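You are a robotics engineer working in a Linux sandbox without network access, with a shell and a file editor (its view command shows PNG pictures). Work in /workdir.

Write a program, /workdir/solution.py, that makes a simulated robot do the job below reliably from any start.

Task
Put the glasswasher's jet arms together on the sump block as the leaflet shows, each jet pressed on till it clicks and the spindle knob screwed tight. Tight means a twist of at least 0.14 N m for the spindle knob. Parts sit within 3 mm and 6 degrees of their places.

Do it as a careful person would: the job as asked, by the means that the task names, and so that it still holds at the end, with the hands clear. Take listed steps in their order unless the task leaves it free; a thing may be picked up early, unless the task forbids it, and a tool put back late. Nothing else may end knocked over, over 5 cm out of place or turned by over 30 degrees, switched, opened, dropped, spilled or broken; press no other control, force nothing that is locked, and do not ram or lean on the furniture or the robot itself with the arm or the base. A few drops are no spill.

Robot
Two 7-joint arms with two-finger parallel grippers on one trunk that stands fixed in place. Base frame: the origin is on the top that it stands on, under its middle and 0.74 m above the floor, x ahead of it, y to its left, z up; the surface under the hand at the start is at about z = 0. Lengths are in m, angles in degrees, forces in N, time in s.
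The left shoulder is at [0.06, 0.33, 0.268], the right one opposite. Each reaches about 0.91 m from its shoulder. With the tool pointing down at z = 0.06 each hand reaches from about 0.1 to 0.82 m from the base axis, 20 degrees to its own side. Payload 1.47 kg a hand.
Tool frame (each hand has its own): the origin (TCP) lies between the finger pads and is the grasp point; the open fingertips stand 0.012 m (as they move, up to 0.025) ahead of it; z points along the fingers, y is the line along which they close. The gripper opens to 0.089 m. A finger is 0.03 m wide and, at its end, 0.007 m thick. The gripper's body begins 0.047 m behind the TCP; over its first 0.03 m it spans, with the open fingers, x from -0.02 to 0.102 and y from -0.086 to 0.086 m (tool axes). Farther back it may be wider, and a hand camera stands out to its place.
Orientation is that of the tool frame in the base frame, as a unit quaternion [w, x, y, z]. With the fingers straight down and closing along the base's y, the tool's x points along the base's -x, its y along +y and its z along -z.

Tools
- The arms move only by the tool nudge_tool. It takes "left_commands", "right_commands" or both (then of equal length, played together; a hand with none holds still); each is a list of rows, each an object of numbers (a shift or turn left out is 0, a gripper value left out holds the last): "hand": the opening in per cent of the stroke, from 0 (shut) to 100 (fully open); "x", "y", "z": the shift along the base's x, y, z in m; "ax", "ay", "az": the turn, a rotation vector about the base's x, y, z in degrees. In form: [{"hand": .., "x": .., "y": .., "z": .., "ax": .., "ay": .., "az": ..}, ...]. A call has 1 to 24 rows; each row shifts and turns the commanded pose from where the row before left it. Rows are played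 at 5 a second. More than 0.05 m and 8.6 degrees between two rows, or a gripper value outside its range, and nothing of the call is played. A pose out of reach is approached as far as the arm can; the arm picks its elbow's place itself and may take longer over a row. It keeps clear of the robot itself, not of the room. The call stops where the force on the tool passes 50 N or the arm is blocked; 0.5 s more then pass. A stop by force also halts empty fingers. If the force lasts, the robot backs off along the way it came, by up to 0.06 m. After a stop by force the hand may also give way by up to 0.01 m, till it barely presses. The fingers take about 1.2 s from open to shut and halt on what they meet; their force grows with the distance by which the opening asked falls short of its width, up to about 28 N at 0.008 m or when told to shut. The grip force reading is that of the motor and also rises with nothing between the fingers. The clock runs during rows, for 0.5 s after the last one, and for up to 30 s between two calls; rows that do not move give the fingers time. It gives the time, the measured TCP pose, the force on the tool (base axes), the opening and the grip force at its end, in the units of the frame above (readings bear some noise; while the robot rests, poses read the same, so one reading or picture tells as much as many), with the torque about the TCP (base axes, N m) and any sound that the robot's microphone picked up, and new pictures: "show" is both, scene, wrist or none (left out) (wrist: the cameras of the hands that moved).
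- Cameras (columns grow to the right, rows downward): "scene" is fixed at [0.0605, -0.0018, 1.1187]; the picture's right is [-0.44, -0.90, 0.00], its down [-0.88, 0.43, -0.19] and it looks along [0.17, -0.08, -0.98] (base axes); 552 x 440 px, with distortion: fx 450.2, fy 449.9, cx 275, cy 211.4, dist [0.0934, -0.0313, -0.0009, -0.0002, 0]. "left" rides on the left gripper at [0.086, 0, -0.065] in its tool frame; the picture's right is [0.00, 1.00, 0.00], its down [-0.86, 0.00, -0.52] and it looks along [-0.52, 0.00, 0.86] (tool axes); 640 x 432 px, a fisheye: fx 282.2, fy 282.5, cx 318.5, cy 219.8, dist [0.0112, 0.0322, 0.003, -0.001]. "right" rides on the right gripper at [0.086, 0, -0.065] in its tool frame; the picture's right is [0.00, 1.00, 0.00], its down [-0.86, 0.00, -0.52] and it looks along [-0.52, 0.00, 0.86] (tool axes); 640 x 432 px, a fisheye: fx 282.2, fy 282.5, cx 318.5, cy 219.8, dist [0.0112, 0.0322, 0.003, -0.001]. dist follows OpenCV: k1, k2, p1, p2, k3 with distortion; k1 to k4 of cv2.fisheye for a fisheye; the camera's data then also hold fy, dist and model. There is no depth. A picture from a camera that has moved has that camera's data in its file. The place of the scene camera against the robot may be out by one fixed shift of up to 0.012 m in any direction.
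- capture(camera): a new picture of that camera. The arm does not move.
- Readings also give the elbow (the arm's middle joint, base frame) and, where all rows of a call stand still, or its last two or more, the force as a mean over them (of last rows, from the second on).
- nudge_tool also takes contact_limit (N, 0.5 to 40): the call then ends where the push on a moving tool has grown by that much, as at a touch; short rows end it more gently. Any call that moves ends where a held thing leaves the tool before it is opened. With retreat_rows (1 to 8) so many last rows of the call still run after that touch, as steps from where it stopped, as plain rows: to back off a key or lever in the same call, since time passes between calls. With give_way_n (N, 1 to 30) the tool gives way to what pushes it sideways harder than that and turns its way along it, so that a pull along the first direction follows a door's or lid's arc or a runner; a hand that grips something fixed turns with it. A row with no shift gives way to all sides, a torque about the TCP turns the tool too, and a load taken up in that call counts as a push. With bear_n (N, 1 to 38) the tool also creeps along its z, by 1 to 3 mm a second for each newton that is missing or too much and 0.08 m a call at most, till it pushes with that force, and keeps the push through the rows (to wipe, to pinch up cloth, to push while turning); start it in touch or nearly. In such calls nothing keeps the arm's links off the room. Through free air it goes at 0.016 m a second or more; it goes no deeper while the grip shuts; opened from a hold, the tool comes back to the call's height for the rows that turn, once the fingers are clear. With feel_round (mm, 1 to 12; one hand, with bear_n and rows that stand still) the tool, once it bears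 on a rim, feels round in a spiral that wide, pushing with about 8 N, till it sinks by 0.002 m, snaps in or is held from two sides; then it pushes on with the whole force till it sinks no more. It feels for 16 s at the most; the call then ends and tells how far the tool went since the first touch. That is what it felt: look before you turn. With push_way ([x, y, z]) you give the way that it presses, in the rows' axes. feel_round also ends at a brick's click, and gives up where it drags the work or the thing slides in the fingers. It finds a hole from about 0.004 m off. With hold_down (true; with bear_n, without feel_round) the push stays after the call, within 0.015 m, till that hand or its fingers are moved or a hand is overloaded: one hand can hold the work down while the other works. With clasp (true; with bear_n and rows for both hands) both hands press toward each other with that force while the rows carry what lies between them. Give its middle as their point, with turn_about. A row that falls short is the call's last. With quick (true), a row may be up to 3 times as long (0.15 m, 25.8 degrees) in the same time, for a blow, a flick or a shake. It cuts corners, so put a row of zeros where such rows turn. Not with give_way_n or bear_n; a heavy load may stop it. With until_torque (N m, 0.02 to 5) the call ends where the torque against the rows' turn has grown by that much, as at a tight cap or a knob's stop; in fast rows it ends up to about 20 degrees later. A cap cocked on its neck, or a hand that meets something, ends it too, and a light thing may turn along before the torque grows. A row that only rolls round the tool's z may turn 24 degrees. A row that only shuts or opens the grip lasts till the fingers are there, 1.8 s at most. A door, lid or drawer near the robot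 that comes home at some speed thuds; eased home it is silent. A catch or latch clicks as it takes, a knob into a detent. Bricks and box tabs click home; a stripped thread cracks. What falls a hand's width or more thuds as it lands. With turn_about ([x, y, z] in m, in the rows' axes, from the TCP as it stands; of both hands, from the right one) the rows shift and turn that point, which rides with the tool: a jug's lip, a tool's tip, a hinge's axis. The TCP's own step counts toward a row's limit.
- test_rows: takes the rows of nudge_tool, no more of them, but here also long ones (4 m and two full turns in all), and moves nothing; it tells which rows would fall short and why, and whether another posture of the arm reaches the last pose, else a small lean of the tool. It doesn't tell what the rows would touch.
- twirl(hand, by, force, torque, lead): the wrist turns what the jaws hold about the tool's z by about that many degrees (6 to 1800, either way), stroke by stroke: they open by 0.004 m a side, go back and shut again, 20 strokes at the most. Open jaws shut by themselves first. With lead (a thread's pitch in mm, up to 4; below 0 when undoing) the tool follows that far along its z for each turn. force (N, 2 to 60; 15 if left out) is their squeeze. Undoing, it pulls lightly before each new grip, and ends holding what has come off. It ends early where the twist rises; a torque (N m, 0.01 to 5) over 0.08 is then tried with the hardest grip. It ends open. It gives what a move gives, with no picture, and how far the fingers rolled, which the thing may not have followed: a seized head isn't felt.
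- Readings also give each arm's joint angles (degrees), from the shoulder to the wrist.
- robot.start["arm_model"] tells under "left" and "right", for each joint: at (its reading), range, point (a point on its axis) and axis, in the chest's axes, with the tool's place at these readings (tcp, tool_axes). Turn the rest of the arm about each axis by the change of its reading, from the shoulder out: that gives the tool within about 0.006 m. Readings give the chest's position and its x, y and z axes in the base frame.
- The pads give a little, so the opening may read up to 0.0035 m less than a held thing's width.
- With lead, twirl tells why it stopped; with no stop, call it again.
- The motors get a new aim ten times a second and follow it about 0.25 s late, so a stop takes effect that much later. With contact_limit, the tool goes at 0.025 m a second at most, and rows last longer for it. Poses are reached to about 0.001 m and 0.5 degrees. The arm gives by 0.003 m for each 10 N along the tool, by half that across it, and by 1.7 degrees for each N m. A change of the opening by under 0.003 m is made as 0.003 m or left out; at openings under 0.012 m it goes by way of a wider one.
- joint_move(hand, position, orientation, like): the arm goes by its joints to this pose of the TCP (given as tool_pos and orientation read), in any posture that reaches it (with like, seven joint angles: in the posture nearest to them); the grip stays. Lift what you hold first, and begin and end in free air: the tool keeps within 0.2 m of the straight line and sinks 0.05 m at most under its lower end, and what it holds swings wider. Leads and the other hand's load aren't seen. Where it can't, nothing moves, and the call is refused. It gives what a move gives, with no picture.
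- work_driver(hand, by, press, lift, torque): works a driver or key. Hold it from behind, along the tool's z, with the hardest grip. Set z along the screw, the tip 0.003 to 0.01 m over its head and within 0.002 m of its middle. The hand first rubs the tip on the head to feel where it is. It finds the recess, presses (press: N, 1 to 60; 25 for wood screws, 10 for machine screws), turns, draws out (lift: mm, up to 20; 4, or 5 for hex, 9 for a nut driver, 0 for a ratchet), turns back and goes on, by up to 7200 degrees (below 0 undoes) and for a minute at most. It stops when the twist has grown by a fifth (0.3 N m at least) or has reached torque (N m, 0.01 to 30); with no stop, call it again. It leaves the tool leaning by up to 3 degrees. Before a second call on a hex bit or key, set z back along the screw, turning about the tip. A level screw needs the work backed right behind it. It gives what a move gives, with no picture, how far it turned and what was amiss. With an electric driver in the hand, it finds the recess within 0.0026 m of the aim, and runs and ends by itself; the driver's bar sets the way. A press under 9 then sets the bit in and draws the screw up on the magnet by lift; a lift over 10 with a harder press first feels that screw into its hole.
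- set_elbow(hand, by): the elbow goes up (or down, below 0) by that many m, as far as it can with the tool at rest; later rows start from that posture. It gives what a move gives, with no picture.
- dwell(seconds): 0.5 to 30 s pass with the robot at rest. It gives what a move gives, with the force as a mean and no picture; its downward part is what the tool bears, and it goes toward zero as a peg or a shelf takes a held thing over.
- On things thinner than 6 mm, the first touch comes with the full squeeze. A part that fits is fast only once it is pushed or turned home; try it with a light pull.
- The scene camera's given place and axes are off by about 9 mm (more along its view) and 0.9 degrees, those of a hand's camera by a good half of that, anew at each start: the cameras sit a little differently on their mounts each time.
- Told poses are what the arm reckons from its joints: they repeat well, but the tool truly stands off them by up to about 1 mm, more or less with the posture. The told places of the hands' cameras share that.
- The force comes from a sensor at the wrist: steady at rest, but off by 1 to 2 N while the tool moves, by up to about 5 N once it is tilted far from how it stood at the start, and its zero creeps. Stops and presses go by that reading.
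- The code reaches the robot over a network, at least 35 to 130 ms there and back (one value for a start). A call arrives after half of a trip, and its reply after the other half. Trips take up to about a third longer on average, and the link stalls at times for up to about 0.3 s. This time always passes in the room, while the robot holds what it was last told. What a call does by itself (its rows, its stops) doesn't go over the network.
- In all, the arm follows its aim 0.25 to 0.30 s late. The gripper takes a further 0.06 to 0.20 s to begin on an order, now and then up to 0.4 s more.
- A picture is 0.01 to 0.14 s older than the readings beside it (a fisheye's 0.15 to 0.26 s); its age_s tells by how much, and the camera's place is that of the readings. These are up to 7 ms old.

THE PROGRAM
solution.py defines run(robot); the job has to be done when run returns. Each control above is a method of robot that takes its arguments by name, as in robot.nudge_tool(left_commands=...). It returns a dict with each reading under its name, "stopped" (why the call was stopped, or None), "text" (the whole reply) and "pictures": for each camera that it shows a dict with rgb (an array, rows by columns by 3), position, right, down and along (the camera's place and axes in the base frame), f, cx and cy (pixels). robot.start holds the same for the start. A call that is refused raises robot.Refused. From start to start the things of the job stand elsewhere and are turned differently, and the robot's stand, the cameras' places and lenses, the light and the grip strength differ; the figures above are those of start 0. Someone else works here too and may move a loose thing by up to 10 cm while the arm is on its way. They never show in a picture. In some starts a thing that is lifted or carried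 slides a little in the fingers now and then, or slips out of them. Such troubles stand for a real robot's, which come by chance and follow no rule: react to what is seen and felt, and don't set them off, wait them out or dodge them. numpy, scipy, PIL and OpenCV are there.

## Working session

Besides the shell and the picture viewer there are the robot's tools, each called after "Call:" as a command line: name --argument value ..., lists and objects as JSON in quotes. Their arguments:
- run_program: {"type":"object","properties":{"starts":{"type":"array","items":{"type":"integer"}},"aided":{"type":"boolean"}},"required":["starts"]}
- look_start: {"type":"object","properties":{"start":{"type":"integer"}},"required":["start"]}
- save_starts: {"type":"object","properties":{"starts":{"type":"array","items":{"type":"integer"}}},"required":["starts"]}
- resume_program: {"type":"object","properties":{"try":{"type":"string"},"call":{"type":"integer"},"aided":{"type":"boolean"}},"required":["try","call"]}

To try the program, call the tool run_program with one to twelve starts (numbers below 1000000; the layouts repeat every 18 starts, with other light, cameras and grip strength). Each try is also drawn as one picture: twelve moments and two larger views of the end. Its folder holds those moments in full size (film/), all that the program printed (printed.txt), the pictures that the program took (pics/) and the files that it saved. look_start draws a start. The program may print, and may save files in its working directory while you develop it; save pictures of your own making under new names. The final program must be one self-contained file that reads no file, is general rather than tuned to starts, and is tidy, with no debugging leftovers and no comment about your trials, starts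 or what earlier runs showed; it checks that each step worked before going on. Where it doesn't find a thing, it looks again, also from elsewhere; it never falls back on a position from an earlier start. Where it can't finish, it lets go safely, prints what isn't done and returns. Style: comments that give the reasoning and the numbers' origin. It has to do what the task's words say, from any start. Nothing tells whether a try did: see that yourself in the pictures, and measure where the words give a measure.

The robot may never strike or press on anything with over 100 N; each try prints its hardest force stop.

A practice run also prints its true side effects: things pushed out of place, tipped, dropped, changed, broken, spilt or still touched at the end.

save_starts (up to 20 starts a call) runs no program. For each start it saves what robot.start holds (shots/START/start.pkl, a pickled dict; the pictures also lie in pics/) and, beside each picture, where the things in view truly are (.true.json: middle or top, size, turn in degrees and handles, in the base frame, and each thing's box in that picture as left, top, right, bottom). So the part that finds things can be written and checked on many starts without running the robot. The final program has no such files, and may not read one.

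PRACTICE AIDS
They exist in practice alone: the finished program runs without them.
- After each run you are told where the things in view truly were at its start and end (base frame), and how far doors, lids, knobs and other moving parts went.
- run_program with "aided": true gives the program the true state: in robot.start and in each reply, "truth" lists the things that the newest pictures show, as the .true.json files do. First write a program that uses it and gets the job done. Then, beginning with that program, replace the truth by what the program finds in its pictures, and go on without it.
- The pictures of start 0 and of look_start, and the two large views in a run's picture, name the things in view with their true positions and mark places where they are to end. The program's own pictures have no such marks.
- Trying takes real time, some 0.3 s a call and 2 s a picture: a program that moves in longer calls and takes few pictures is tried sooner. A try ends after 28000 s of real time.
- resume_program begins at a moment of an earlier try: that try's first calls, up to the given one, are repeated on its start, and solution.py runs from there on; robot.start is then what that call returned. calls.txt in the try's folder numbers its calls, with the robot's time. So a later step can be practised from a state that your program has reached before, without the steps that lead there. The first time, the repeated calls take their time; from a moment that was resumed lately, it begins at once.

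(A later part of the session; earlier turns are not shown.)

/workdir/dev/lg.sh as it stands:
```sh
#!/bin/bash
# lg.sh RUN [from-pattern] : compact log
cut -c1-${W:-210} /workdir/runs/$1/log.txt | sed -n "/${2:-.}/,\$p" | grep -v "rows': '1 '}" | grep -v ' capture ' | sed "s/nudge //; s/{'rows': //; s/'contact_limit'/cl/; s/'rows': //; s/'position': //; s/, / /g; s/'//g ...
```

Call:
resume_program --try "011_start0" --call 488

```text
start 0: the program ran to its end; ended at 558 s after 0 calls; force stops 0; side effects: none; picture: runs/012_start0/film.png
truly, at the start (base frame, m): filter middle [0.221, -0.498, 0.025], turned -133.0 degrees; overflow pipe middle [0.207, -0.087, 0.026], turned 68.0 degrees; slip ring middle [0.463, 0.136, 0.005], turned -168.0 degrees; slip ring middle [0.152, -0.084, 0.005], turned -115.0 degrees; wash arm middle [0.399, 0.279, 0.014], turned -90.0 degrees; spacer middle [0.434, -0.355, 0.011], turned 149.0 degrees; rinse arm middle [0.302, 0.332, 0.011], turned -96.0 degrees; blue jet middle [0.442, -0.17, 0.009], turned 25.0 degrees; blue jet middle [0.378, 0.032, 0.009], turned 113.0 degrees; blue jet middle [0.294, 0.139, 0.009], turned 133.0 degrees; blue jet middle [0.229, 0.207, 0.009], turned 94.0 degrees; blue jet middle [0.064, -0.085, 0.009], turned -17.0 degrees; blue jet middle [0.587, 0.217, 0.009], turned 114.0 degrees; red jet middle [0.419, -0.102, 0.009], turned 79.0 degrees; red jet middle [0.224, -0.387, 0.009], turned -75.0 degrees; spindle knob middle [0.154, -0.204, 0.008], turned 27.0 degrees
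truly, at the end (base frame, m): filter middle [0.325, -0.235, 0.033], turned -21.0 degrees; slip ring middle [0.152, -0.084, 0.005], turned -115.0 degrees; wash arm middle [0.324, -0.167, 0.089], turned -84.0 degrees; spacer middle [0.325, -0.167, 0.106], turned -127.0 degrees; rinse arm middle [0.324, -0.167, 0.128], turned 180.0 degrees; blue jet middle [0.336, -0.286, 0.104], turned 100.0 degrees; blue jet middle [0.312, -0.047, 0.104], turned 100.0 degrees; blue jet middle [0.316, -0.083, 0.105], turned 86.0 degrees; blue jet middle [0.319, -0.119, 0.104], turned 116.0 degrees; blue jet middle [0.333, -0.25, 0.104], turned 123.0 degrees; blue jet middle [0.329, -0.214, 0.104], turned 30.0 degrees; red jet middle [0.419, -0.102, 0.009], turned 79.0 degrees; red jet middle [0.224, -0.387, 0.009], turned -75.0 degrees; spindle knob middle [0.154, -0.204, 0.008], turned 27.0 degrees; sump block middle [0.324, -0.166, 0.078], turned -90.0 degrees; jet arm leaflet middle [0.597, -0.175, 0.133], turned -94.0 degrees
CRASH Traceback (most recent call last):
  File "solution.py", line 1229, in run
    try: _inner(_Proxy(robot))
         ~~~~~~^^^^^^^^^^^^^^^
  File "solution.py", line 1167, in run
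    jet(job, RED_JET, 11, 0.1, 'limit')
    ~~~^^^^^^^^^^^^^^^^^^^^^^^^^^^^^^^^
  File "solution.py", line 1116, in jet
    hand = job.pick(kind)
  File "solution.py", line 1066, in pick
    raise Trouble('no pick ' + kind.name)
<run_path>.Trouble: no pick red jet
```

```bash
cd /workdir; W=460 dev/lg.sh 012_start0 PICK | grep -E "PICK|OFF|FOOT|NIPPLE|ARM|BLOCK|bear|cl:|TEXT|heard|STATE|Error|Trouble|twirl" | grep -v "cl: 5 1 z-20"
```

```text
(no output)
```

```bash
cd /workdir; ls; ls src dev runs 2>/dev/null; wc -l src/* dev/*.py; cat src/a_geometry.py src/b_kit.py
```

```text
__pycache__
dev
pics
runs
shots
solution.py
src
start0
view
dev:
_blob.py
ba.pkl
ba.py
base.py
blob.py
build.sh
cam.py
e1.py
e2.py
e3.py
e4.py
fing.py
kin.py
lg.sh
lib.py
met.py
met2.py
met3.py
mounts.pkl
t.py
t_black.py
t_black2.py
t_plan.py
t_survey.py
wrap.py
x1.py
x2.py
x3.py

runs:
002_start10
003_start0
004_start0
005_start0
005_start11
005_start2
005_start5
006_start19
006_start21
006_start22
006_start28
006_start31
006_start34
007_start0
008_start0
009_start0
010_start0
011_start0
012_start0

src:
a_geometry.py
b_kit.py
c_gripper.py
d_view.py
e_shapes.py
f_find.py
g_hand.py
h_room.py
    59 src/a_geometry.py
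    92 src/b_kit.py
    46 src/c_gripper.py
   216 src/d_view.py
   132 src/e_shapes.py
   175 src/f_find.py
   134 src/g_hand.py
   138 src/h_room.py
     2 dev/_blob.py
    88 dev/ba.py
    56 dev/base.py
     6 dev/blob.py
    36 dev/cam.py
    23 dev/e1.py
    46 dev/e2.py
    23 dev/e3.py
    15 dev/e4.py
    71 dev/fing.py
    40 dev/kin.py
    38 dev/lib.py
     7 dev/met.py
    37 dev/met2.py
    66 dev/met3.py
    13 dev/t.py
    19 dev/t_black.py
    20 dev/t_black2.py
    25 dev/t_plan.py
    12 dev/t_survey.py
    67 dev/wrap.py
   120 dev/x1.py
    75 dev/x2.py
    20 dev/x3.py
  1917 total
import math
from dataclasses import dataclass

import cv2
import numpy as np
from scipy.optimize import least_squares
from scipy.spatial.transform import Rotation


# ---------------------------------------------------------------------------------- geometry

UP = np.array([0.0, 0.0, 1.0])


def vec(*parts):
    return np.hstack(parts).astype(float)


def unit(v):
    return v / np.maximum(np.linalg.norm(v, axis=-1, keepdims=True), 1e-12)


def turn(axis, degrees):
    return Rotation.from_euler(axis, degrees, degrees=True).as_matrix()


def wrap(degrees, period=360.0):
    return (degrees + period / 2) % period - period / 2


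def heading(degrees):
    return vec(math.cos(math.radians(degrees)), math.sin(math.radians(degrees)), 0)


def bearing(v):
    return math.degrees(math.atan2(v[1], v[0]))


def apart(a, b):
    """Distance between two places as seen from above."""
    return math.hypot(a[0] - b[0], a[1] - b[1])


def pointing_down(yaw, lean=0.0):
    """Tool axes with the fingers down and the hand camera looking toward `yaw`.

    A lean swings the fingertips toward `yaw`, about the line along which they close.
    """
    return turn("z", yaw) @ turn("y", -lean) @ np.diag([-1.0, 1.0, -1.0])


def yaw_of(rot):
    return bearing(rot[:, 1]) - 90.0


class Trouble(Exception):
    """A step went wrong in a way that its caller has to deal with."""


# ----------------------------------------------------------------------------------- the kit
# Sizes were measured in calibrated hand-camera pictures. A part's place is the middle of its foot.

@dataclass(frozen=True)
class Round:
    """A turned part."""
    name: str
    count: int
    colour: str
    profile: tuple      # (radius, height) in mm, from the foot up
    bore: float         # radius of the hole in its top
    grip: float         # height of the fingertips over its foot when it is held

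    @property
    def radius(self):
        return max(radius for radius, _ in self.profile) / 1000

    @property
    def height(self):
        return self.profile[-1][1] / 1000


@dataclass(frozen=True)
class JetArm:
    """A tapered bar with a round hub, nipples on top and a coloured cap on each end."""
    name: str
    count: int
    colour: str
    radius: float       # of the hub
    height: float
    reach: float        # from the hub's middle to the cap
    half_widths: tuple  # at the hub and at the cap
    nipples: tuple      # their distances from the hub's middle, on either side
    nipple_radius: float
    grip: float
    bore: float = 0.0065


PIPE = Round("overflow pipe", 1, "black", ((11.9, 0.7), (11.9, 51.7)), 0.0088, 0.033)
FILTER = Round("filter", 1, "yellow", ((22.4, 0.7), (22.4, 38), (24.8, 38), (24.8, 49.5)), 0.0195, 0.032)
RING = Round("slip ring", 2, "white", ((17, 0.3), (17, 8.6)), 0.0065, 0.001)
SPACER = Round("spacer", 1, "green", ((12.9, 0.3), (12.9, 21.5)), 0.0064, 0.004)
KNOB = Round("spindle knob", 1, "black", ((14.6, 0.4), (14.6, 15)), 0.0042, 0.002)
BLUE_JET = Round("blue jet", 6, "blue", ((8.85, 0.4), (8.85, 11.6), (4, 17.1)), 0.0014, 0.002)
RED_JET = Round("red jet", 2, "red", ((7.75, 0.3), (7.75, 10.5), (4, 17.1)), 0.0014, 0.002)
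WASH_ARM = JetArm("wash arm", 1, "blue", 0.0219, 0.0198, 0.134, (0.0175, 0.0131),
                  (0.048, 0.084, 0.120), 0.0039, 0.003)
RINSE_ARM = JetArm("rinse arm", 1, "red", 0.0159, 0.0138, 0.113, (0.0116, 0.0081),
                   (0.100,), 0.0029, 0.002)
ROUND_KINDS = (FILTER, BLUE_JET, RED_JET, SPACER, RING, PIPE, KNOB)

NIPPLE_HEIGHT = 0.0061
CAP_LENGTH = 0.007

# The sump block: its origin is on the bench under the spindle, its x points to the filter's well.
BLOCK_HALF = (0.105, 0.055)
BLOCK_TOP = 0.031
WELL_FLOOR = 0.008
WELLS = {PIPE: (-0.068, 0.0127), FILTER: (0.068, 0.0235)}     # place along x, radius
BOSS_TOP = 0.066
SHOULDER_TOP = 0.140    # where the 12 mm spindle ends and its 8 mm thread begins
SPINDLE_TOP = 0.156

SPINDLE_PROFILE = ((21.4, 31), (19.1, 66), (6, 66), (6, 140), (3.6, 140), (3.6, 156))

# The leaflet leans back from its front foot.
LEAFLET_WIDTH, LEAFLET_DEPTH, LEAFLET_HEIGHT = 0.42, 0.193, 0.265


@dataclass(eq=False)
class Thing:
    """Something at a known place, with its axes in the base frame."""
    kind: object
    pos: np.ndarray
    rot: np.ndarray

    @property
    def yaw(self):
        return bearing(self.rot[:, 0])

    def carry(self, points):
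        """From its own frame into the base frame."""
        return self.pos + points @ self.rot.T

    def local(self, points):
        return (points - self.pos) @ self.rot


def standing(kind, pos, yaw=0.0):
    return Thing(kind, np.array(pos, float), turn("z", yaw))
```

```bash
cd /workdir; cat src/c_gripper.py src/d_view.py
```

```text
# ----------------------------------------------------------------------------------- gripper

STROKE = 0.089


def tip_lead(width):
    """How far the fingertips stand ahead of the TCP.

    Each finger swings on a 55 mm link, which gives the data sheet's 12 mm open and 25 mm at most.
    """
    return math.sqrt(0.055 ** 2 - (width / 2 - 0.009) ** 2) - 0.0297


def gripper_boxes(width):
    """The hand as boxes in the tool frame, each reaching from its front face z back to the wrist.

    Rows are x from, x to, y from, y to, z; sizes as one hand's camera shows the other hand.
    """
    half, tip = width / 2, tip_lead(width)
    finger = [(-0.0165, 0.0165, half, half + 0.007, tip),
              (-0.0165, 0.0165, half, half + 0.014, tip - 0.011),
              (-0.016, 0.016, half, half + 0.028, tip - 0.036),
              (-0.012, 0.012, half, half + 0.042, tip - 0.050),
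              (-0.012, 0.012, half, min(half + 0.054, 0.089), tip - 0.060)]
    mirrored = [(x0, x1, -y1, -y0, z) for x0, x1, y0, y1, z in finger]
    body = [(-0.028, 0.028, -0.056, 0.056, -0.046),
            (-0.039, 0.039, -0.056, 0.056, -0.085),
            (0.0, 0.108, -0.017, 0.017, -0.060),       # the camera on its stalk
            (-0.059, 0.0, -0.022, 0.022, -0.078),      # the small box opposite the camera
            (-0.048, 0.048, -0.048, 0.048, -0.15)]     # the wrist
    return np.array(finger + mirrored + body)


def finger_outline(width):
    """Straight stretches of the fingers' outline against the bench, in the tool frame."""
    stretches = [((-10.0, 0.04, -1.69), (11.0, 0.04, -1.69), 12),       # pad's front edge
                 ((-14.17, 0.04, -5.0), (-14.17, 0.04, -26.0), 12),     # pad's far edge
                 ((16.34, 6.86, -3.0), (16.34, 6.86, -13.0), 8),        # finger's near edge
                 ((16.21, 3.8, -2.85), (16.21, 5.8, -2.85), 3)]         # fingertip
    if width < 0.06:
        stretches.append(((8.31, 13.81, -15.0), (8.31, 13.81, -28.0), 8))  # rib on its back
    tip = vec(0, width / 2, tip_lead(width))
    return join(*(line((tip + np.array(a) / 1000) * side, (tip + np.array(b) / 1000) * side, count)
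                  for a, b, count in stretches for side in (vec(1, 1, 1), vec(1, -1, 1))))


# ---------------------------------------------------------------------------------- pictures

# The hand camera's nominal place and axes (right, down, along) in the tool frame.
CAMERA_PLACE = np.array([0.086, 0.0, -0.065])
CAMERA_AXES = Rotation.from_euler("zy", [90, -31.12], degrees=True).as_matrix()


class View:
    """A hand camera's picture with the pose of the tool that took it."""

    def __init__(self, picture, tool_pos, tool_rot, width, mount):
        self.lens = {key: picture[key] for key in ("f", "fy", "cx", "cy", "dist")}
        self.rgb = cv2.GaussianBlur(picture["rgb"].astype(np.float32), (0, 0), 0.6)
        self.tool_pos, self.tool_rot, self.width = tool_pos, tool_rot, width
        self.held = None        # the box, in the tool frame, of what the hand holds
        self.colours = self.unhidden = None
        self.set_mount(mount)

    def set_mount(self, mount):
        """`mount` is the camera's shift (m) and turn (rad) off its nominal place, in its axes."""
        self.pos = self.from_tool(CAMERA_PLACE + CAMERA_AXES @ mount[:3])
        self.rot = self.tool_rot @ CAMERA_AXES @ Rotation.from_rotvec(mount[3:6]).as_matrix()

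    def from_tool(self, points):
        return self.tool_pos + points @ self.tool_rot.T

    def to_tool(self, points):
        return (points - self.tool_pos) @ self.tool_rot

    def project(self, points):
        """Pixels of base-frame points, by OpenCV's fisheye model."""
        x, y, z = np.moveaxis((points - self.pos) @ self.rot, -1, 0)
        radius = np.maximum(np.hypot(x, y), 1e-9)
        angle = np.minimum(np.arctan2(radius, z), 1.6)
        scale = angle * np.polyval([*self.lens["dist"][::-1], 1.0], angle * angle) / radius
        return np.stack([self.lens["cx"] + self.lens["f"] * x * scale,
                         self.lens["cy"] + self.lens["fy"] * y * scale], -1)

    def ray(self, pixels):
        """The directions in the base frame in which pixels look."""
        offset = (pixels - (self.lens["cx"], self.lens["cy"])) / (self.lens["f"], self.lens["fy"])
        bent = angle = np.linalg.norm(offset, axis=-1, keepdims=True)
        for _ in range(8):
            angle = bent / np.polyval([*self.lens["dist"][::-1], 1.0], angle * angle)
        return np.concatenate([unit(offset) * np.sin(angle), np.cos(angle)], -1) @ self.rot.T

    def in_frame(self, pixels):
        """Within the picture and its image circle, whose rim is black from about 325 px on."""
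        rows, columns = self.rgb.shape[:2]
        u, v = pixels[..., 0], pixels[..., 1]
        return ((u > 3) & (u < columns - 4) & (v > 3) & (v < rows - 4)
                & (np.hypot(u - self.lens["cx"], v - self.lens["cy"]) < 315))

    def hidden(self, points, margin=0.001):
        """Which points lie behind the hand's own fingers or body, or behind what it holds."""
        boxes = gripper_boxes(self.width)[:11]
        low = np.c_[boxes[:, [0, 2]], np.full(len(boxes), -0.15)] - margin
        high = boxes[:, [1, 3, 4]] + margin
        if self.held is not None:
            low, high = np.vstack([low, self.held[0]]), np.vstack([high, self.held[1]])
        eye = self.to_tool(self.pos)
        way = self.to_tool(points) - eye
        way = np.where(np.abs(way) < 1e-9, 1e-9, way)
        behind = np.zeros(points.shape[:-1], bool)
        for a, b in zip(low, high):
            first, second = (a - eye) / way, (b - eye) / way
            enter, leave = np.minimum(first, second).max(-1), np.maximum(first, second).min(-1)
            behind |= (enter < leave) & (enter < 1) & (leave > 0)
        return behind

    def sees(self, points):
        return self.in_frame(self.project(points)) & ~self.hidden(points)

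    def open_pixels(self):
        """1 where the picture shows the room, 0 where it shows the hand or nothing."""
        if self.unhidden is None:
            rows, columns = self.rgb.shape[:2]
            pixels = np.dstack(np.meshgrid(np.arange(1.5, columns, 4), np.arange(1.5, rows, 4)))
            free = self.in_frame(pixels) & ~self.hidden(self.pos + self.ray(pixels), 0.002)
            self.unhidden = cv2.resize(free.astype(np.float32), (columns, rows))
        return self.unhidden

    def sample(self, pixels, image=None, how=cv2.INTER_LINEAR):
        image = self.rgb if image is None else image
        rows = pixels.reshape(-1, pixels.shape[-2], 2).astype(np.float32)
        values = cv2.remap(image, rows, None, how, borderMode=cv2.BORDER_REPLICATE)
        return values.reshape(pixels.shape[:-1] + image.shape[2:])


# Edges of a model are arrays of shape (n, 2, 3): a point on an edge and a second one 0.1 mm
# further along it, so that moving or projecting the array takes the edge's direction along.

def join(*edges):
    return np.concatenate(edges)


def line(start, end, count):
    points = np.linspace(start, end, count)
    return np.stack([points, points + 1e-4 * unit(np.subtract(end, start))], 1)


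def arc(radius, z, start=0.0, span=360.0, count=36):
    angles = np.radians(start + span * (np.arange(count) + 0.5) / count)
    angles = np.stack([angles, angles + 1e-4 / radius], 1)
    return np.stack([radius * np.cos(angles), radius * np.sin(angles), np.full_like(angles, z)], -1)


def across(view, edges):
    """Where edges lie in the picture, and the direction across them."""
    pixels = view.project(edges)
    along = unit(pixels[..., 1, :] - pixels[..., 0, :])
    return pixels[..., 0, :], np.stack([along[..., 1], -along[..., 0]], -1)


def edge_contrast(view, edges):
    """Relative change of colour over 2 px across each edge; edges may have leading axes."""
    pixels, normals = across(view, edges)
    a, b = view.sample(pixels + normals), view.sample(pixels - normals)
    return np.linalg.norm(a - b, axis=-1) / (np.linalg.norm(a + b, axis=-1) / 2 + 20)


def nearest_edges(view, edges, reach):
    """Looks up to `reach` px across each model edge for the picture's edge, to a fraction of a px.

    Gives the pixels, the normals and which of them showed an edge at all.
    """
    pixels, normals = across(view, edges)
    steps = np.arange(-reach - 0.75, reach + 0.8, 0.25)
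    colours = view.sample(pixels[:, None] + steps[:, None] * normals[:, None], how=cv2.INTER_CUBIC)
    slope = np.linalg.norm(colours[:, 4:] - colours[:, :-4], axis=-1)
    left, middle, right = slope[:, :-2], slope[:, 1:-1], slope[:, 2:]
    steps = steps[3:-3]
    peaks = middle * ((middle >= left) & (middle > right)) / (1 + (steps / reach) ** 2)
    pick = np.arange(len(edges)), peaks.argmax(1)
    bend = np.minimum(left[pick] - 2 * middle[pick] + right[pick], -1e-6)
    offset = steps[pick[1]] + 0.25 * np.clip((left[pick] - right[pick]) / (2 * bend), -1, 1)
    # Grain alone makes slopes of up to about 3 grey levels a pixel.
    return pixels + offset[:, None] * normals, normals, peaks[pick] > 3.5


def best_guess(views, model, guesses):
    """Of the guessed parameters, those whose edges show the most contrast."""
    scores = np.zeros(len(guesses))
    for view in views:
        edges = np.array([model(view, guess) for guess in guesses])
        shown = view.sees(edges[len(edges) // 2, :, 0])
        if shown.any():
            # The root keeps a few glaring edges from outvoting many faint ones.
            scores += np.sqrt(np.minimum(edge_contrast(view, edges[:, shown]), 0.5)).sum(1)
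    return np.array(guesses[scores.argmax()], float)


def fit_edges(views, model, start, spread, reaches=(3.0, 1.5, 1.0), occluded=True):
    """Adjusts the parameters of `model(view, parameters)` till its edges lie on the pictures'.

    `spread` tells how far each parameter may be expected to lie from `start`. Gives the
    parameters and the share of the visible edges that were found within 0.7 px.
    """
    start, spread = np.array(start, float), np.array(spread, float)
    values = start.copy()
    for reach in reaches:
        matches, shown_count = [], 0
        for view in views:
            edges = model(view, values)
            shown = view.sees(edges[:, 0]) if occluded else np.ones(len(edges), bool)
            pixels, normals, found = nearest_edges(view, edges, reach)
            keep = shown & found
            matches.append((view, keep, pixels[keep], normals[keep]))
            shown_count += shown.sum()
        if sum(keep.sum() for _, keep, _, _ in matches) < 2 * len(values) + 4:
            return values, 0.0

        def misses(trial):
            points = [model(view, trial)[keep, 0] for view, keep, _, _ in matches]
            return np.concatenate([((view.project(at) - pixels) * normals).sum(1) for at, (
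                view, _, pixels, normals) in zip(points, matches)])

        def cost(steps):
            # A good edge is found to about 0.2 px, which sets the weight of the expectation.
            return np.r_[misses(start + steps * spread), 0.2 * steps / np.hypot(1, steps / 3) ** 0.5]

        steps = least_squares(cost, (values - start) / spread, loss="cauchy", f_scale=0.25 * reach,
                              diff_step=None, max_nfev=12).x
        values = start + steps * spread
    return values, (np.abs(misses(values)) < 0.7).sum() / shown_count


def calibrate(views):
    """Finds how a hand camera really sits on its mount, from the fingers in its pictures.

    The fingers are the one thing whose place in the tool frame is known exactly, and they stand
    just where the camera has to be right. Pictures at several openings fix all six freedoms.
    """
    # The mount may be out by 2 cm, so first try shifts on a grid of 1.5 x 1.5 x 3 mm.
    shifts = np.mgrid[-0.018:0.0181:0.0015, -0.018:0.0181:0.0015, -0.024:0.0241:0.003]
    shifts = shifts.reshape(3, -1).T
    scores = np.zeros(len(shifts))
    for view in views:
        view.set_mount(np.zeros(6))
        edges = view.from_tool(finger_outline(view.width)[::2])
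        pixels, normals = across(view, edges[None] - (shifts @ view.rot.T)[:, None, None])
        grey = cv2.GaussianBlur(np.log(view.rgb.mean(2) + 10), (0, 0), 1.5)
        a, b = view.sample(pixels + 3 * normals, grey), view.sample(pixels - 3 * normals, grey)
        # Fingers are black: an edge counts the more, the darker its dark side is.
        dark = np.minimum(a, b) < np.percentile(grey[grey > math.log(14)], 25)
        scores += (np.minimum(np.abs(a - b), 0.6) * dark).sum(1)

    def model(view, mount):
        view.set_mount(mount)
        return view.from_tool(finger_outline(view.width))

    # The camera's axes are good to about 0.4 degrees (0.007 rad).
    return fit_edges(views, model, vec(shifts[scores.argmax()], 0, 0, 0),
                     [0.003] * 3 + [0.007] * 3, reaches=(5.0, 3.0, 1.5, 1.0), occluded=False)
```

```bash
cd /workdir; cat src/e_shapes.py src/f_find.py
```

```text
# ------------------------------------------------------------------------ what things look like

def turned_edges(profile, bore, eye):
    """The edges of a turned part that show from `eye`, both in the part's own frame."""
    radii, heights = np.array(profile, float).T / 1000
    edges = [arc(radius, z) for radius, z in zip(radii, heights)]
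    if bore > 0.003:
        edges += [arc(bore, heights[-1], count=20), arc(bore, heights[0], count=20)]
    for r0, z0, r1, z1 in zip(radii, heights, radii[1:], heights[1:]):
        if z1 > z0:
            # The line of sight grazes a cone's flank this far round from the eye's side.
            cosine = (r0 + (r1 - r0) * (eye[2] - z0) / (z1 - z0)) / max(apart(eye, (0, 0)), 1e-6)
            for side in (-1, 1) if abs(cosine) < 1 else ():
                way = heading(bearing(eye) + side * math.degrees(math.acos(cosine)))
                flank = line(r0 * way + z0 * UP, r1 * way + z1 * UP, 3 + int((z1 - z0) / 0.003))
                edges.append(flank[1:-1])
    edges = join(*edges)
    # An edge is hidden if the way from it to the eye runs through the part.
    way = edges[:, :1] + np.linspace(0.001, 0.06, 40)[:, None] * unit(eye - edges[:, :1])
    radius, z = np.hypot(way[..., 0], way[..., 1]), way[..., 2]
    solid = ((z > heights[0]) & (z < heights[-1]) & (radius > bore)
             & (radius < np.interp(z, heights, radii) - 1e-4))
    return edges[~solid.any(1)]


def arm_edges(kind):
    """The outline of a jet arm's top face, with its bore and the tops of its nipples."""
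    z, (inner, outer) = kind.height, kind.half_widths
    root = math.sqrt(kind.radius ** 2 - inner ** 2)
    bulge = math.degrees(math.acos(inner / kind.radius)) - 8
    edges = [arc(kind.bore, z, count=24)]
    for a in (-1, 1):
        edges.append(arc(kind.radius, z, 90 * a - bulge, 2 * bulge, 8))
        edges.append(line(vec(a * kind.reach, -0.6 * outer, z), vec(a * kind.reach, 0.6 * outer, z), 5))
        edges += [line(vec(a * root, b * inner, z), vec(a * kind.reach, b * outer, z), 24)[1:-1]
                  for b in (-1, 1)]
        edges += [arc(kind.nipple_radius, z + NIPPLE_HEIGHT, count=10) + vec(a * x, 0, 0)
                  for x in kind.nipples]
    return join(*edges)


def nipple_edges(arm, x, view):
    """One nipple and the stretch of the arm's outline next to it."""
    kind, at = arm.kind, vec(x, 0, 0)
    profile = [(1000 * kind.nipple_radius, 1000 * z) for z in (kind.height, kind.height + NIPPLE_HEIGHT)]
    outline = arm_edges(kind)
    outline = outline[(np.abs(outline[:, 0, 0] - x) < 0.025) & (outline[:, 0, 2] < kind.height + 0.001)]
    return join(outline, turned_edges(profile, 0, arm.local(view.pos) - at) + at)


def block_edges():
    corners = [vec(a * BLOCK_HALF[0], b * BLOCK_HALF[1], BLOCK_TOP)
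               for a, b in ((1, 1), (-1, 1), (-1, -1), (1, -1))]
    sides = [line(a, b, 26)[1:-1] for a, b in zip(corners, corners[1:] + corners[:1])]
    return join(*sides, *(arc(radius, BLOCK_TOP) + vec(x, 0, 0) for x, radius in WELLS.values()))


def edges_of(thing, view):
    if isinstance(thing.kind, Round):
        return turned_edges(thing.kind.profile, thing.kind.bore, thing.local(view.pos))
    return arm_edges(thing.kind) if isinstance(thing.kind, JetArm) else block_edges()


def fit_thing(views, thing, spread, search=(), axes=np.eye(3), edges=edges_of):
    """Moves a thing's model till it fits the pictures; gives the thing so moved and the fit's worth.

    `spread` holds the expected error of its shift along `axes` (m) and of its turn about them
    (degrees), 0 where it is fixed. `search` lists (index, range, step) to be tried first.
    """
    spread = np.array(spread, float)
    free = spread > 0
    own = {view: edges(thing, view) for view in views}

    def moved(values):
        change = np.zeros(6)
        change[free] = values
        spin = Rotation.from_rotvec(axes @ change[3:], degrees=True).as_matrix()
        return Thing(thing.kind, thing.pos + axes @ change[:3], spin @ thing.rot)

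    def model(view, values):
        return moved(values).carry(own[view])

    start = np.zeros(free.sum())
    if search:
        grids = np.meshgrid(*(np.arange(-span, span + step / 2, step) for _, span, step in search))
        guesses = np.zeros((grids[0].size, 6))
        for (index, _, _), grid in zip(search, grids):
            guesses[:, index] = grid.ravel()
        start = best_guess(views, model, guesses[:, free])
    values, worth = fit_edges(views, model, start, spread[free])
    return moved(values), worth


def ramp(value, low, high):
    return np.clip((value - low) / (high - low), 0, 1)


def colour_maps(view):
    """For each colour, how much each pixel is of it (0 to 1).

    Colours are taken as log ratios to the bench's green in the same picture, which cancels
    exposure and colour cast. Against the bench, grey things come out 0.3 less green than red.
    """
    if view.colours is None:
        logs = np.log(view.rgb + 6)
        ahead = view.pos + view.rot[:, 2] * view.pos[2]
        spots = np.mgrid[-0.25:0.25:0.01, -0.25:0.25:0.01, 0:1].reshape(3, -1).T + ahead * (1, 1, 0)
        samples = view.sample(view.project(spots[view.sees(spots)]), logs)
        greenness = samples[:, 1] - samples[:, 0]
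        bench = np.median(samples[greenness > np.percentile(greenness, 85) - 0.12], 0)
        red, green, blue = np.moveaxis(logs - bench, -1, 0)
        over_red, over_blue = green - red, green - blue
        grey = ramp(-over_red, 0.10, 0.20) * ramp(-over_red, -0.75, -0.55) * ramp(
            -np.abs(over_blue), -0.40, -0.25)
        mat = ramp(-np.abs(over_red), -0.20, -0.12) * ramp(-np.abs(over_blue), -0.22, -0.14)
        lit = (mat * ramp(green, -1.0, -0.75)).astype(np.float32)
        # Black plastic is glossy and mirrors the green, so it is told by being darker than the
        # bench right around it.
        shade = green - cv2.blur(lit * green, (61, 61)) / (cv2.blur(lit, (61, 61)) + 0.02)
        dull = ramp(-np.abs(over_red + 0.1), -0.45, -0.30) * ramp(-np.abs(over_blue), -0.35, -0.22)
        view.colours = {
            "bench": lit,
            "grey": grey,
            "blue": ramp(-over_blue, 0.22, 0.42),
            "red": ramp(-over_red, 0.70, 1.00) * ramp(-over_blue, -0.75, -0.50),
            "yellow": ramp(over_blue, 0.45, 0.75) * ramp(-over_red, 0.20, 0.35),
            "green": ramp(over_blue, 0.18, 0.32) * ramp(over_red, 0.10, 0.25),
            "white": grey * ramp(green, 0.10, 0.30),
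            "black": np.maximum(dull * ramp(-shade, 0.40, 0.60), grey * ramp(-shade, 0.15, 0.30))}
    return view.colours


# ------------------------------------------------------------------------------ finding things

# Plans of the bench cover what the hands can reach, in cells of 3 mm.
CELL = 0.003
PLAN = np.moveaxis(np.mgrid[-0.06:0.84:CELL, -0.99:0.90:CELL], 0, -1)


def plan_of(views, z, colours):
    """The named colours on the level z as seen from above, nearer cameras counting for more."""
    points = np.dstack([PLAN, np.full(PLAN.shape[:2], z)])
    sums, total = np.zeros((len(colours),) + PLAN.shape[:2], np.float32), 1e-6
    for view in views:
        pixels = view.project(points)
        weight = (view.sample(pixels, view.open_pixels()) * view.in_frame(pixels)
                  * (view.pos[2] / np.linalg.norm(points - view.pos, axis=-1)) ** 4)
        total = total + weight
        for layer, colour in zip(sums, colours):
            layer += weight * view.sample(pixels, colour_maps(view)[colour])
    return sums / total


def best_match(layers, pattern, radius, yaws):
    """Lays a pattern on a plan at every place and yaw; gives the best place, yaw and score.

    `pattern(x, y)` lists (layer, region, weight); the score is the weighted mean of the regions.
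    """
    cells = int(radius / CELL)
    x, y = np.mgrid[-cells:cells + 1, -cells:cells + 1] * CELL
    best = (None, None, -1.0)
    for yaw in yaws:
        c, s = heading(yaw)[:2]
        score = sum(weight * cv2.filter2D(layers[layer], -1, (region / region.sum()).astype(np.float32),
                                          borderType=cv2.BORDER_CONSTANT)
                    for layer, region, weight in pattern(c * x + s * y, c * y - s * x))
        cell = np.unravel_index(score.argmax(), score.shape)
        if score[cell] > best[2]:
            best = (vec(PLAN[cell], 0), yaw, float(score[cell]))
    return best


def find_block(views):
    def pattern(x, y):
        out = np.maximum(np.abs(x) - BLOCK_HALF[0], np.abs(y) - BLOCK_HALF[1])
        return [(0, (out < 0) & (out > -0.02), 0.5), (1, (out > 0.004) & (out < 0.025), 0.5)]

    pos, yaw, score = best_match(plan_of(views, BLOCK_TOP, ("grey", "bench")), pattern, 0.16,
                                 range(0, 180, 3))
    if score < 0.6:
        return None
    # Only its two unlike wells tell the block's ends apart.
    close = sorted(views, key=lambda view: not view.sees(pos[None])[0] or apart(view.pos, pos))[:4]
    fits = [fit_thing(close, standing("block", pos, yaw + half_turn), (0.003, 0.003, 0, 0, 0, 2),
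                      ((0, 0.006, 0.002), (1, 0.006, 0.002), (5, 3, 1))) for half_turn in (0, 180)]
    return max(fits, key=lambda fit: fit[1])[0]


def find_leaflet(views):
    """Its front foot: a pale strip with bench before it and on both sides."""
    def pattern(x, y):
        beside = np.abs(y) - LEAFLET_WIDTH / 2
        strip = (x > 0) & (x < 0.03)
        return [(0, strip & (beside < 0), 0.35), (1, (x < 0) & (x > -0.03) & (beside < 0), 0.35),
                (1, strip & (beside > 0) & (beside < 0.03), 0.3)]

    pos, yaw, score = best_match(plan_of(views, 0.002, ("grey", "bench")), pattern, 0.25,
                                 np.arange(-30, 31, 1.5))
    return standing("leaflet", pos, yaw) if score > 0.6 else None


def find_bench(views):
    """The bench top's far end and its two sides, where walls may stand."""
    top = plan_of(views, 0.0, ("bench",))[0] > 0.5
    rows = np.flatnonzero(top.sum(1) * CELL > 0.15)
    columns = np.flatnonzero(top.sum(0) * CELL > 0.15)
    return PLAN[rows[-1], 0, 0], PLAN[0, columns[0], 1], PLAN[0, columns[-1], 1]


def find_jet_arm(views, kind):
    def pattern(x, y):
        beside = np.abs(y) - np.interp(np.abs(x), (0, kind.reach), kind.half_widths)
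        beyond = np.abs(x) - kind.reach
        return [(0, (beside < -0.002) & (beyond < 0), 0.4),
                (1, (beside > 0.003) & (beside < 0.012) & (beyond < 0), 0.3),
                (2, (beside < -0.002) & (beyond > 0) & (beyond < CAP_LENGTH), 0.3)]

    layers = plan_of(views, kind.height - 0.002, ("grey", "bench", kind.colour))
    pos, yaw, score = best_match(layers, pattern, 0.15, range(0, 180, 2))
    if score < 0.62:
        return None
    close = sorted(views, key=lambda view: not view.sees(pos[None])[0] or apart(view.pos, pos))[:3]
    return fit_thing(close, standing(kind, pos, yaw), (0.003, 0.003, 0, 0, 0, 2),
                     ((0, 0.004, 0.002), (1, 0.004, 0.002), (5, 2, 1)))[0]


def coloured_rims(kind):
    """Points round the stretch of a part that has its colour: of the filter, only the collar."""
    profile = kind.profile[2:] if kind is FILTER else kind.profile
    return join(*(arc(radius / 1000, z / 1000, count=16)[:, 0] for radius, z in profile))


def likeness(view, thing):
    """How well a patch of the part's colour fills just the part's outline; None if out of sight."""
    rims = thing.carry(coloured_rims(thing.kind))
    if view.sees(rims).mean() < 0.9:
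        return None
    pixels = view.project(rims)
    pad = 4 + int(0.006 * view.lens["f"] / np.linalg.norm(thing.pos - view.pos))
    corner = np.maximum(pixels.min(0).astype(int) - pad - 1, 0)
    end = pixels.max(0).astype(int) + pad + 2
    window = np.s_[corner[1]:end[1], corner[0]:end[0]]
    colour, bench = (colour_maps(view)[name][window] for name in (thing.kind.colour, "bench"))

    def filled(outline):
        mask = np.zeros(colour.shape, np.uint8)
        corners = cv2.convexHull(np.round((outline - corner) * 16).astype(np.int32))
        return cv2.fillConvexPoly(mask, corners, 1, cv2.LINE_8, 4)

    inside = filled(pixels)
    away = cv2.distanceTransform(1 - inside, cv2.DIST_L2, 3)
    around = (away > 1.5) & (away <= pad)
    inside = cv2.erode(inside, np.ones((2, 2), np.uint8))
    if thing.kind in (RING, FILTER):
        inside &= 1 - filled(view.project(thing.carry(arc(thing.kind.bore, thing.kind.height)[:, 0])))
    if not inside.any() or not around.any():
        return None
    # The bench around it tells a real part from its drawing in the leaflet.
    return (colour[inside > 0].mean() * max(1 - 2.5 * colour[around].mean(), 0)
            * ramp(bench[around].mean(), 0.0, 0.35))


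def patches(view, kind):
    """Where parts of this kind would stand if the patches of their colour were such parts."""
    mask = (colour_maps(view)[kind.colour] * view.open_pixels() > 0.5).astype(np.uint8)
    count, _, boxes, middles = cv2.connectedComponentsWithStats(mask)
    level = coloured_rims(kind)[:, 2].mean()
    for box, middle in zip(boxes[1:], middles[1:]):
        way = view.ray(middle)
        if way[2] < -0.3:
            distance = (level - view.pos[2]) / way[2]
            size = max(box[2:4]) * distance / view.lens["f"]
            if 1.2 * kind.radius < size < 1.5 * math.hypot(2 * kind.radius, kind.height):
                yield (view.pos + distance * way) * (1, 1, 0)


def find_round(views, kind, taken=()):
    """Upright parts of this kind on the bench, the likeliest first, clear of the `taken` things."""
    rated = []
    for pos in (pos for view in views for pos in patches(view, kind)):
        thing = standing(kind, pos)
        if any(covers(other, pos) for other in taken):
            continue
        scores = [score for view in views if apart(view.pos, pos) < 1.8 * view.pos[2]
                  and (score := likeness(view, thing)) is not None]
        if scores:
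            # Other things hide a part from some sides, so the better half of the views decides.
            rated.append((np.mean(sorted(scores)[len(scores) // 2:]), thing))
    found = []
    for score, thing in sorted(rated, key=lambda pair: -pair[0]):
        if score > 0.4 and all(apart(thing.pos, other.pos) > 1.7 * kind.radius for _, other in found):
            found.append((score, thing))
    return found


def covers(thing, pos):
    """Whether a place on the bench is taken up by that thing."""
    x, y, _ = thing.local(pos)
    if isinstance(thing.kind, Round):
        return math.hypot(x, y) < thing.kind.radius + 0.005
    if isinstance(thing.kind, JetArm):
        return abs(x) < thing.kind.reach + CAP_LENGTH + 0.008 and abs(y) < thing.kind.radius
    if thing.kind == "leaflet":
        return x > 0 and abs(y) < LEAFLET_WIDTH / 2 + 0.005
    return abs(x) < BLOCK_HALF[0] + 0.01 and abs(y) < BLOCK_HALF[1] + 0.01
```

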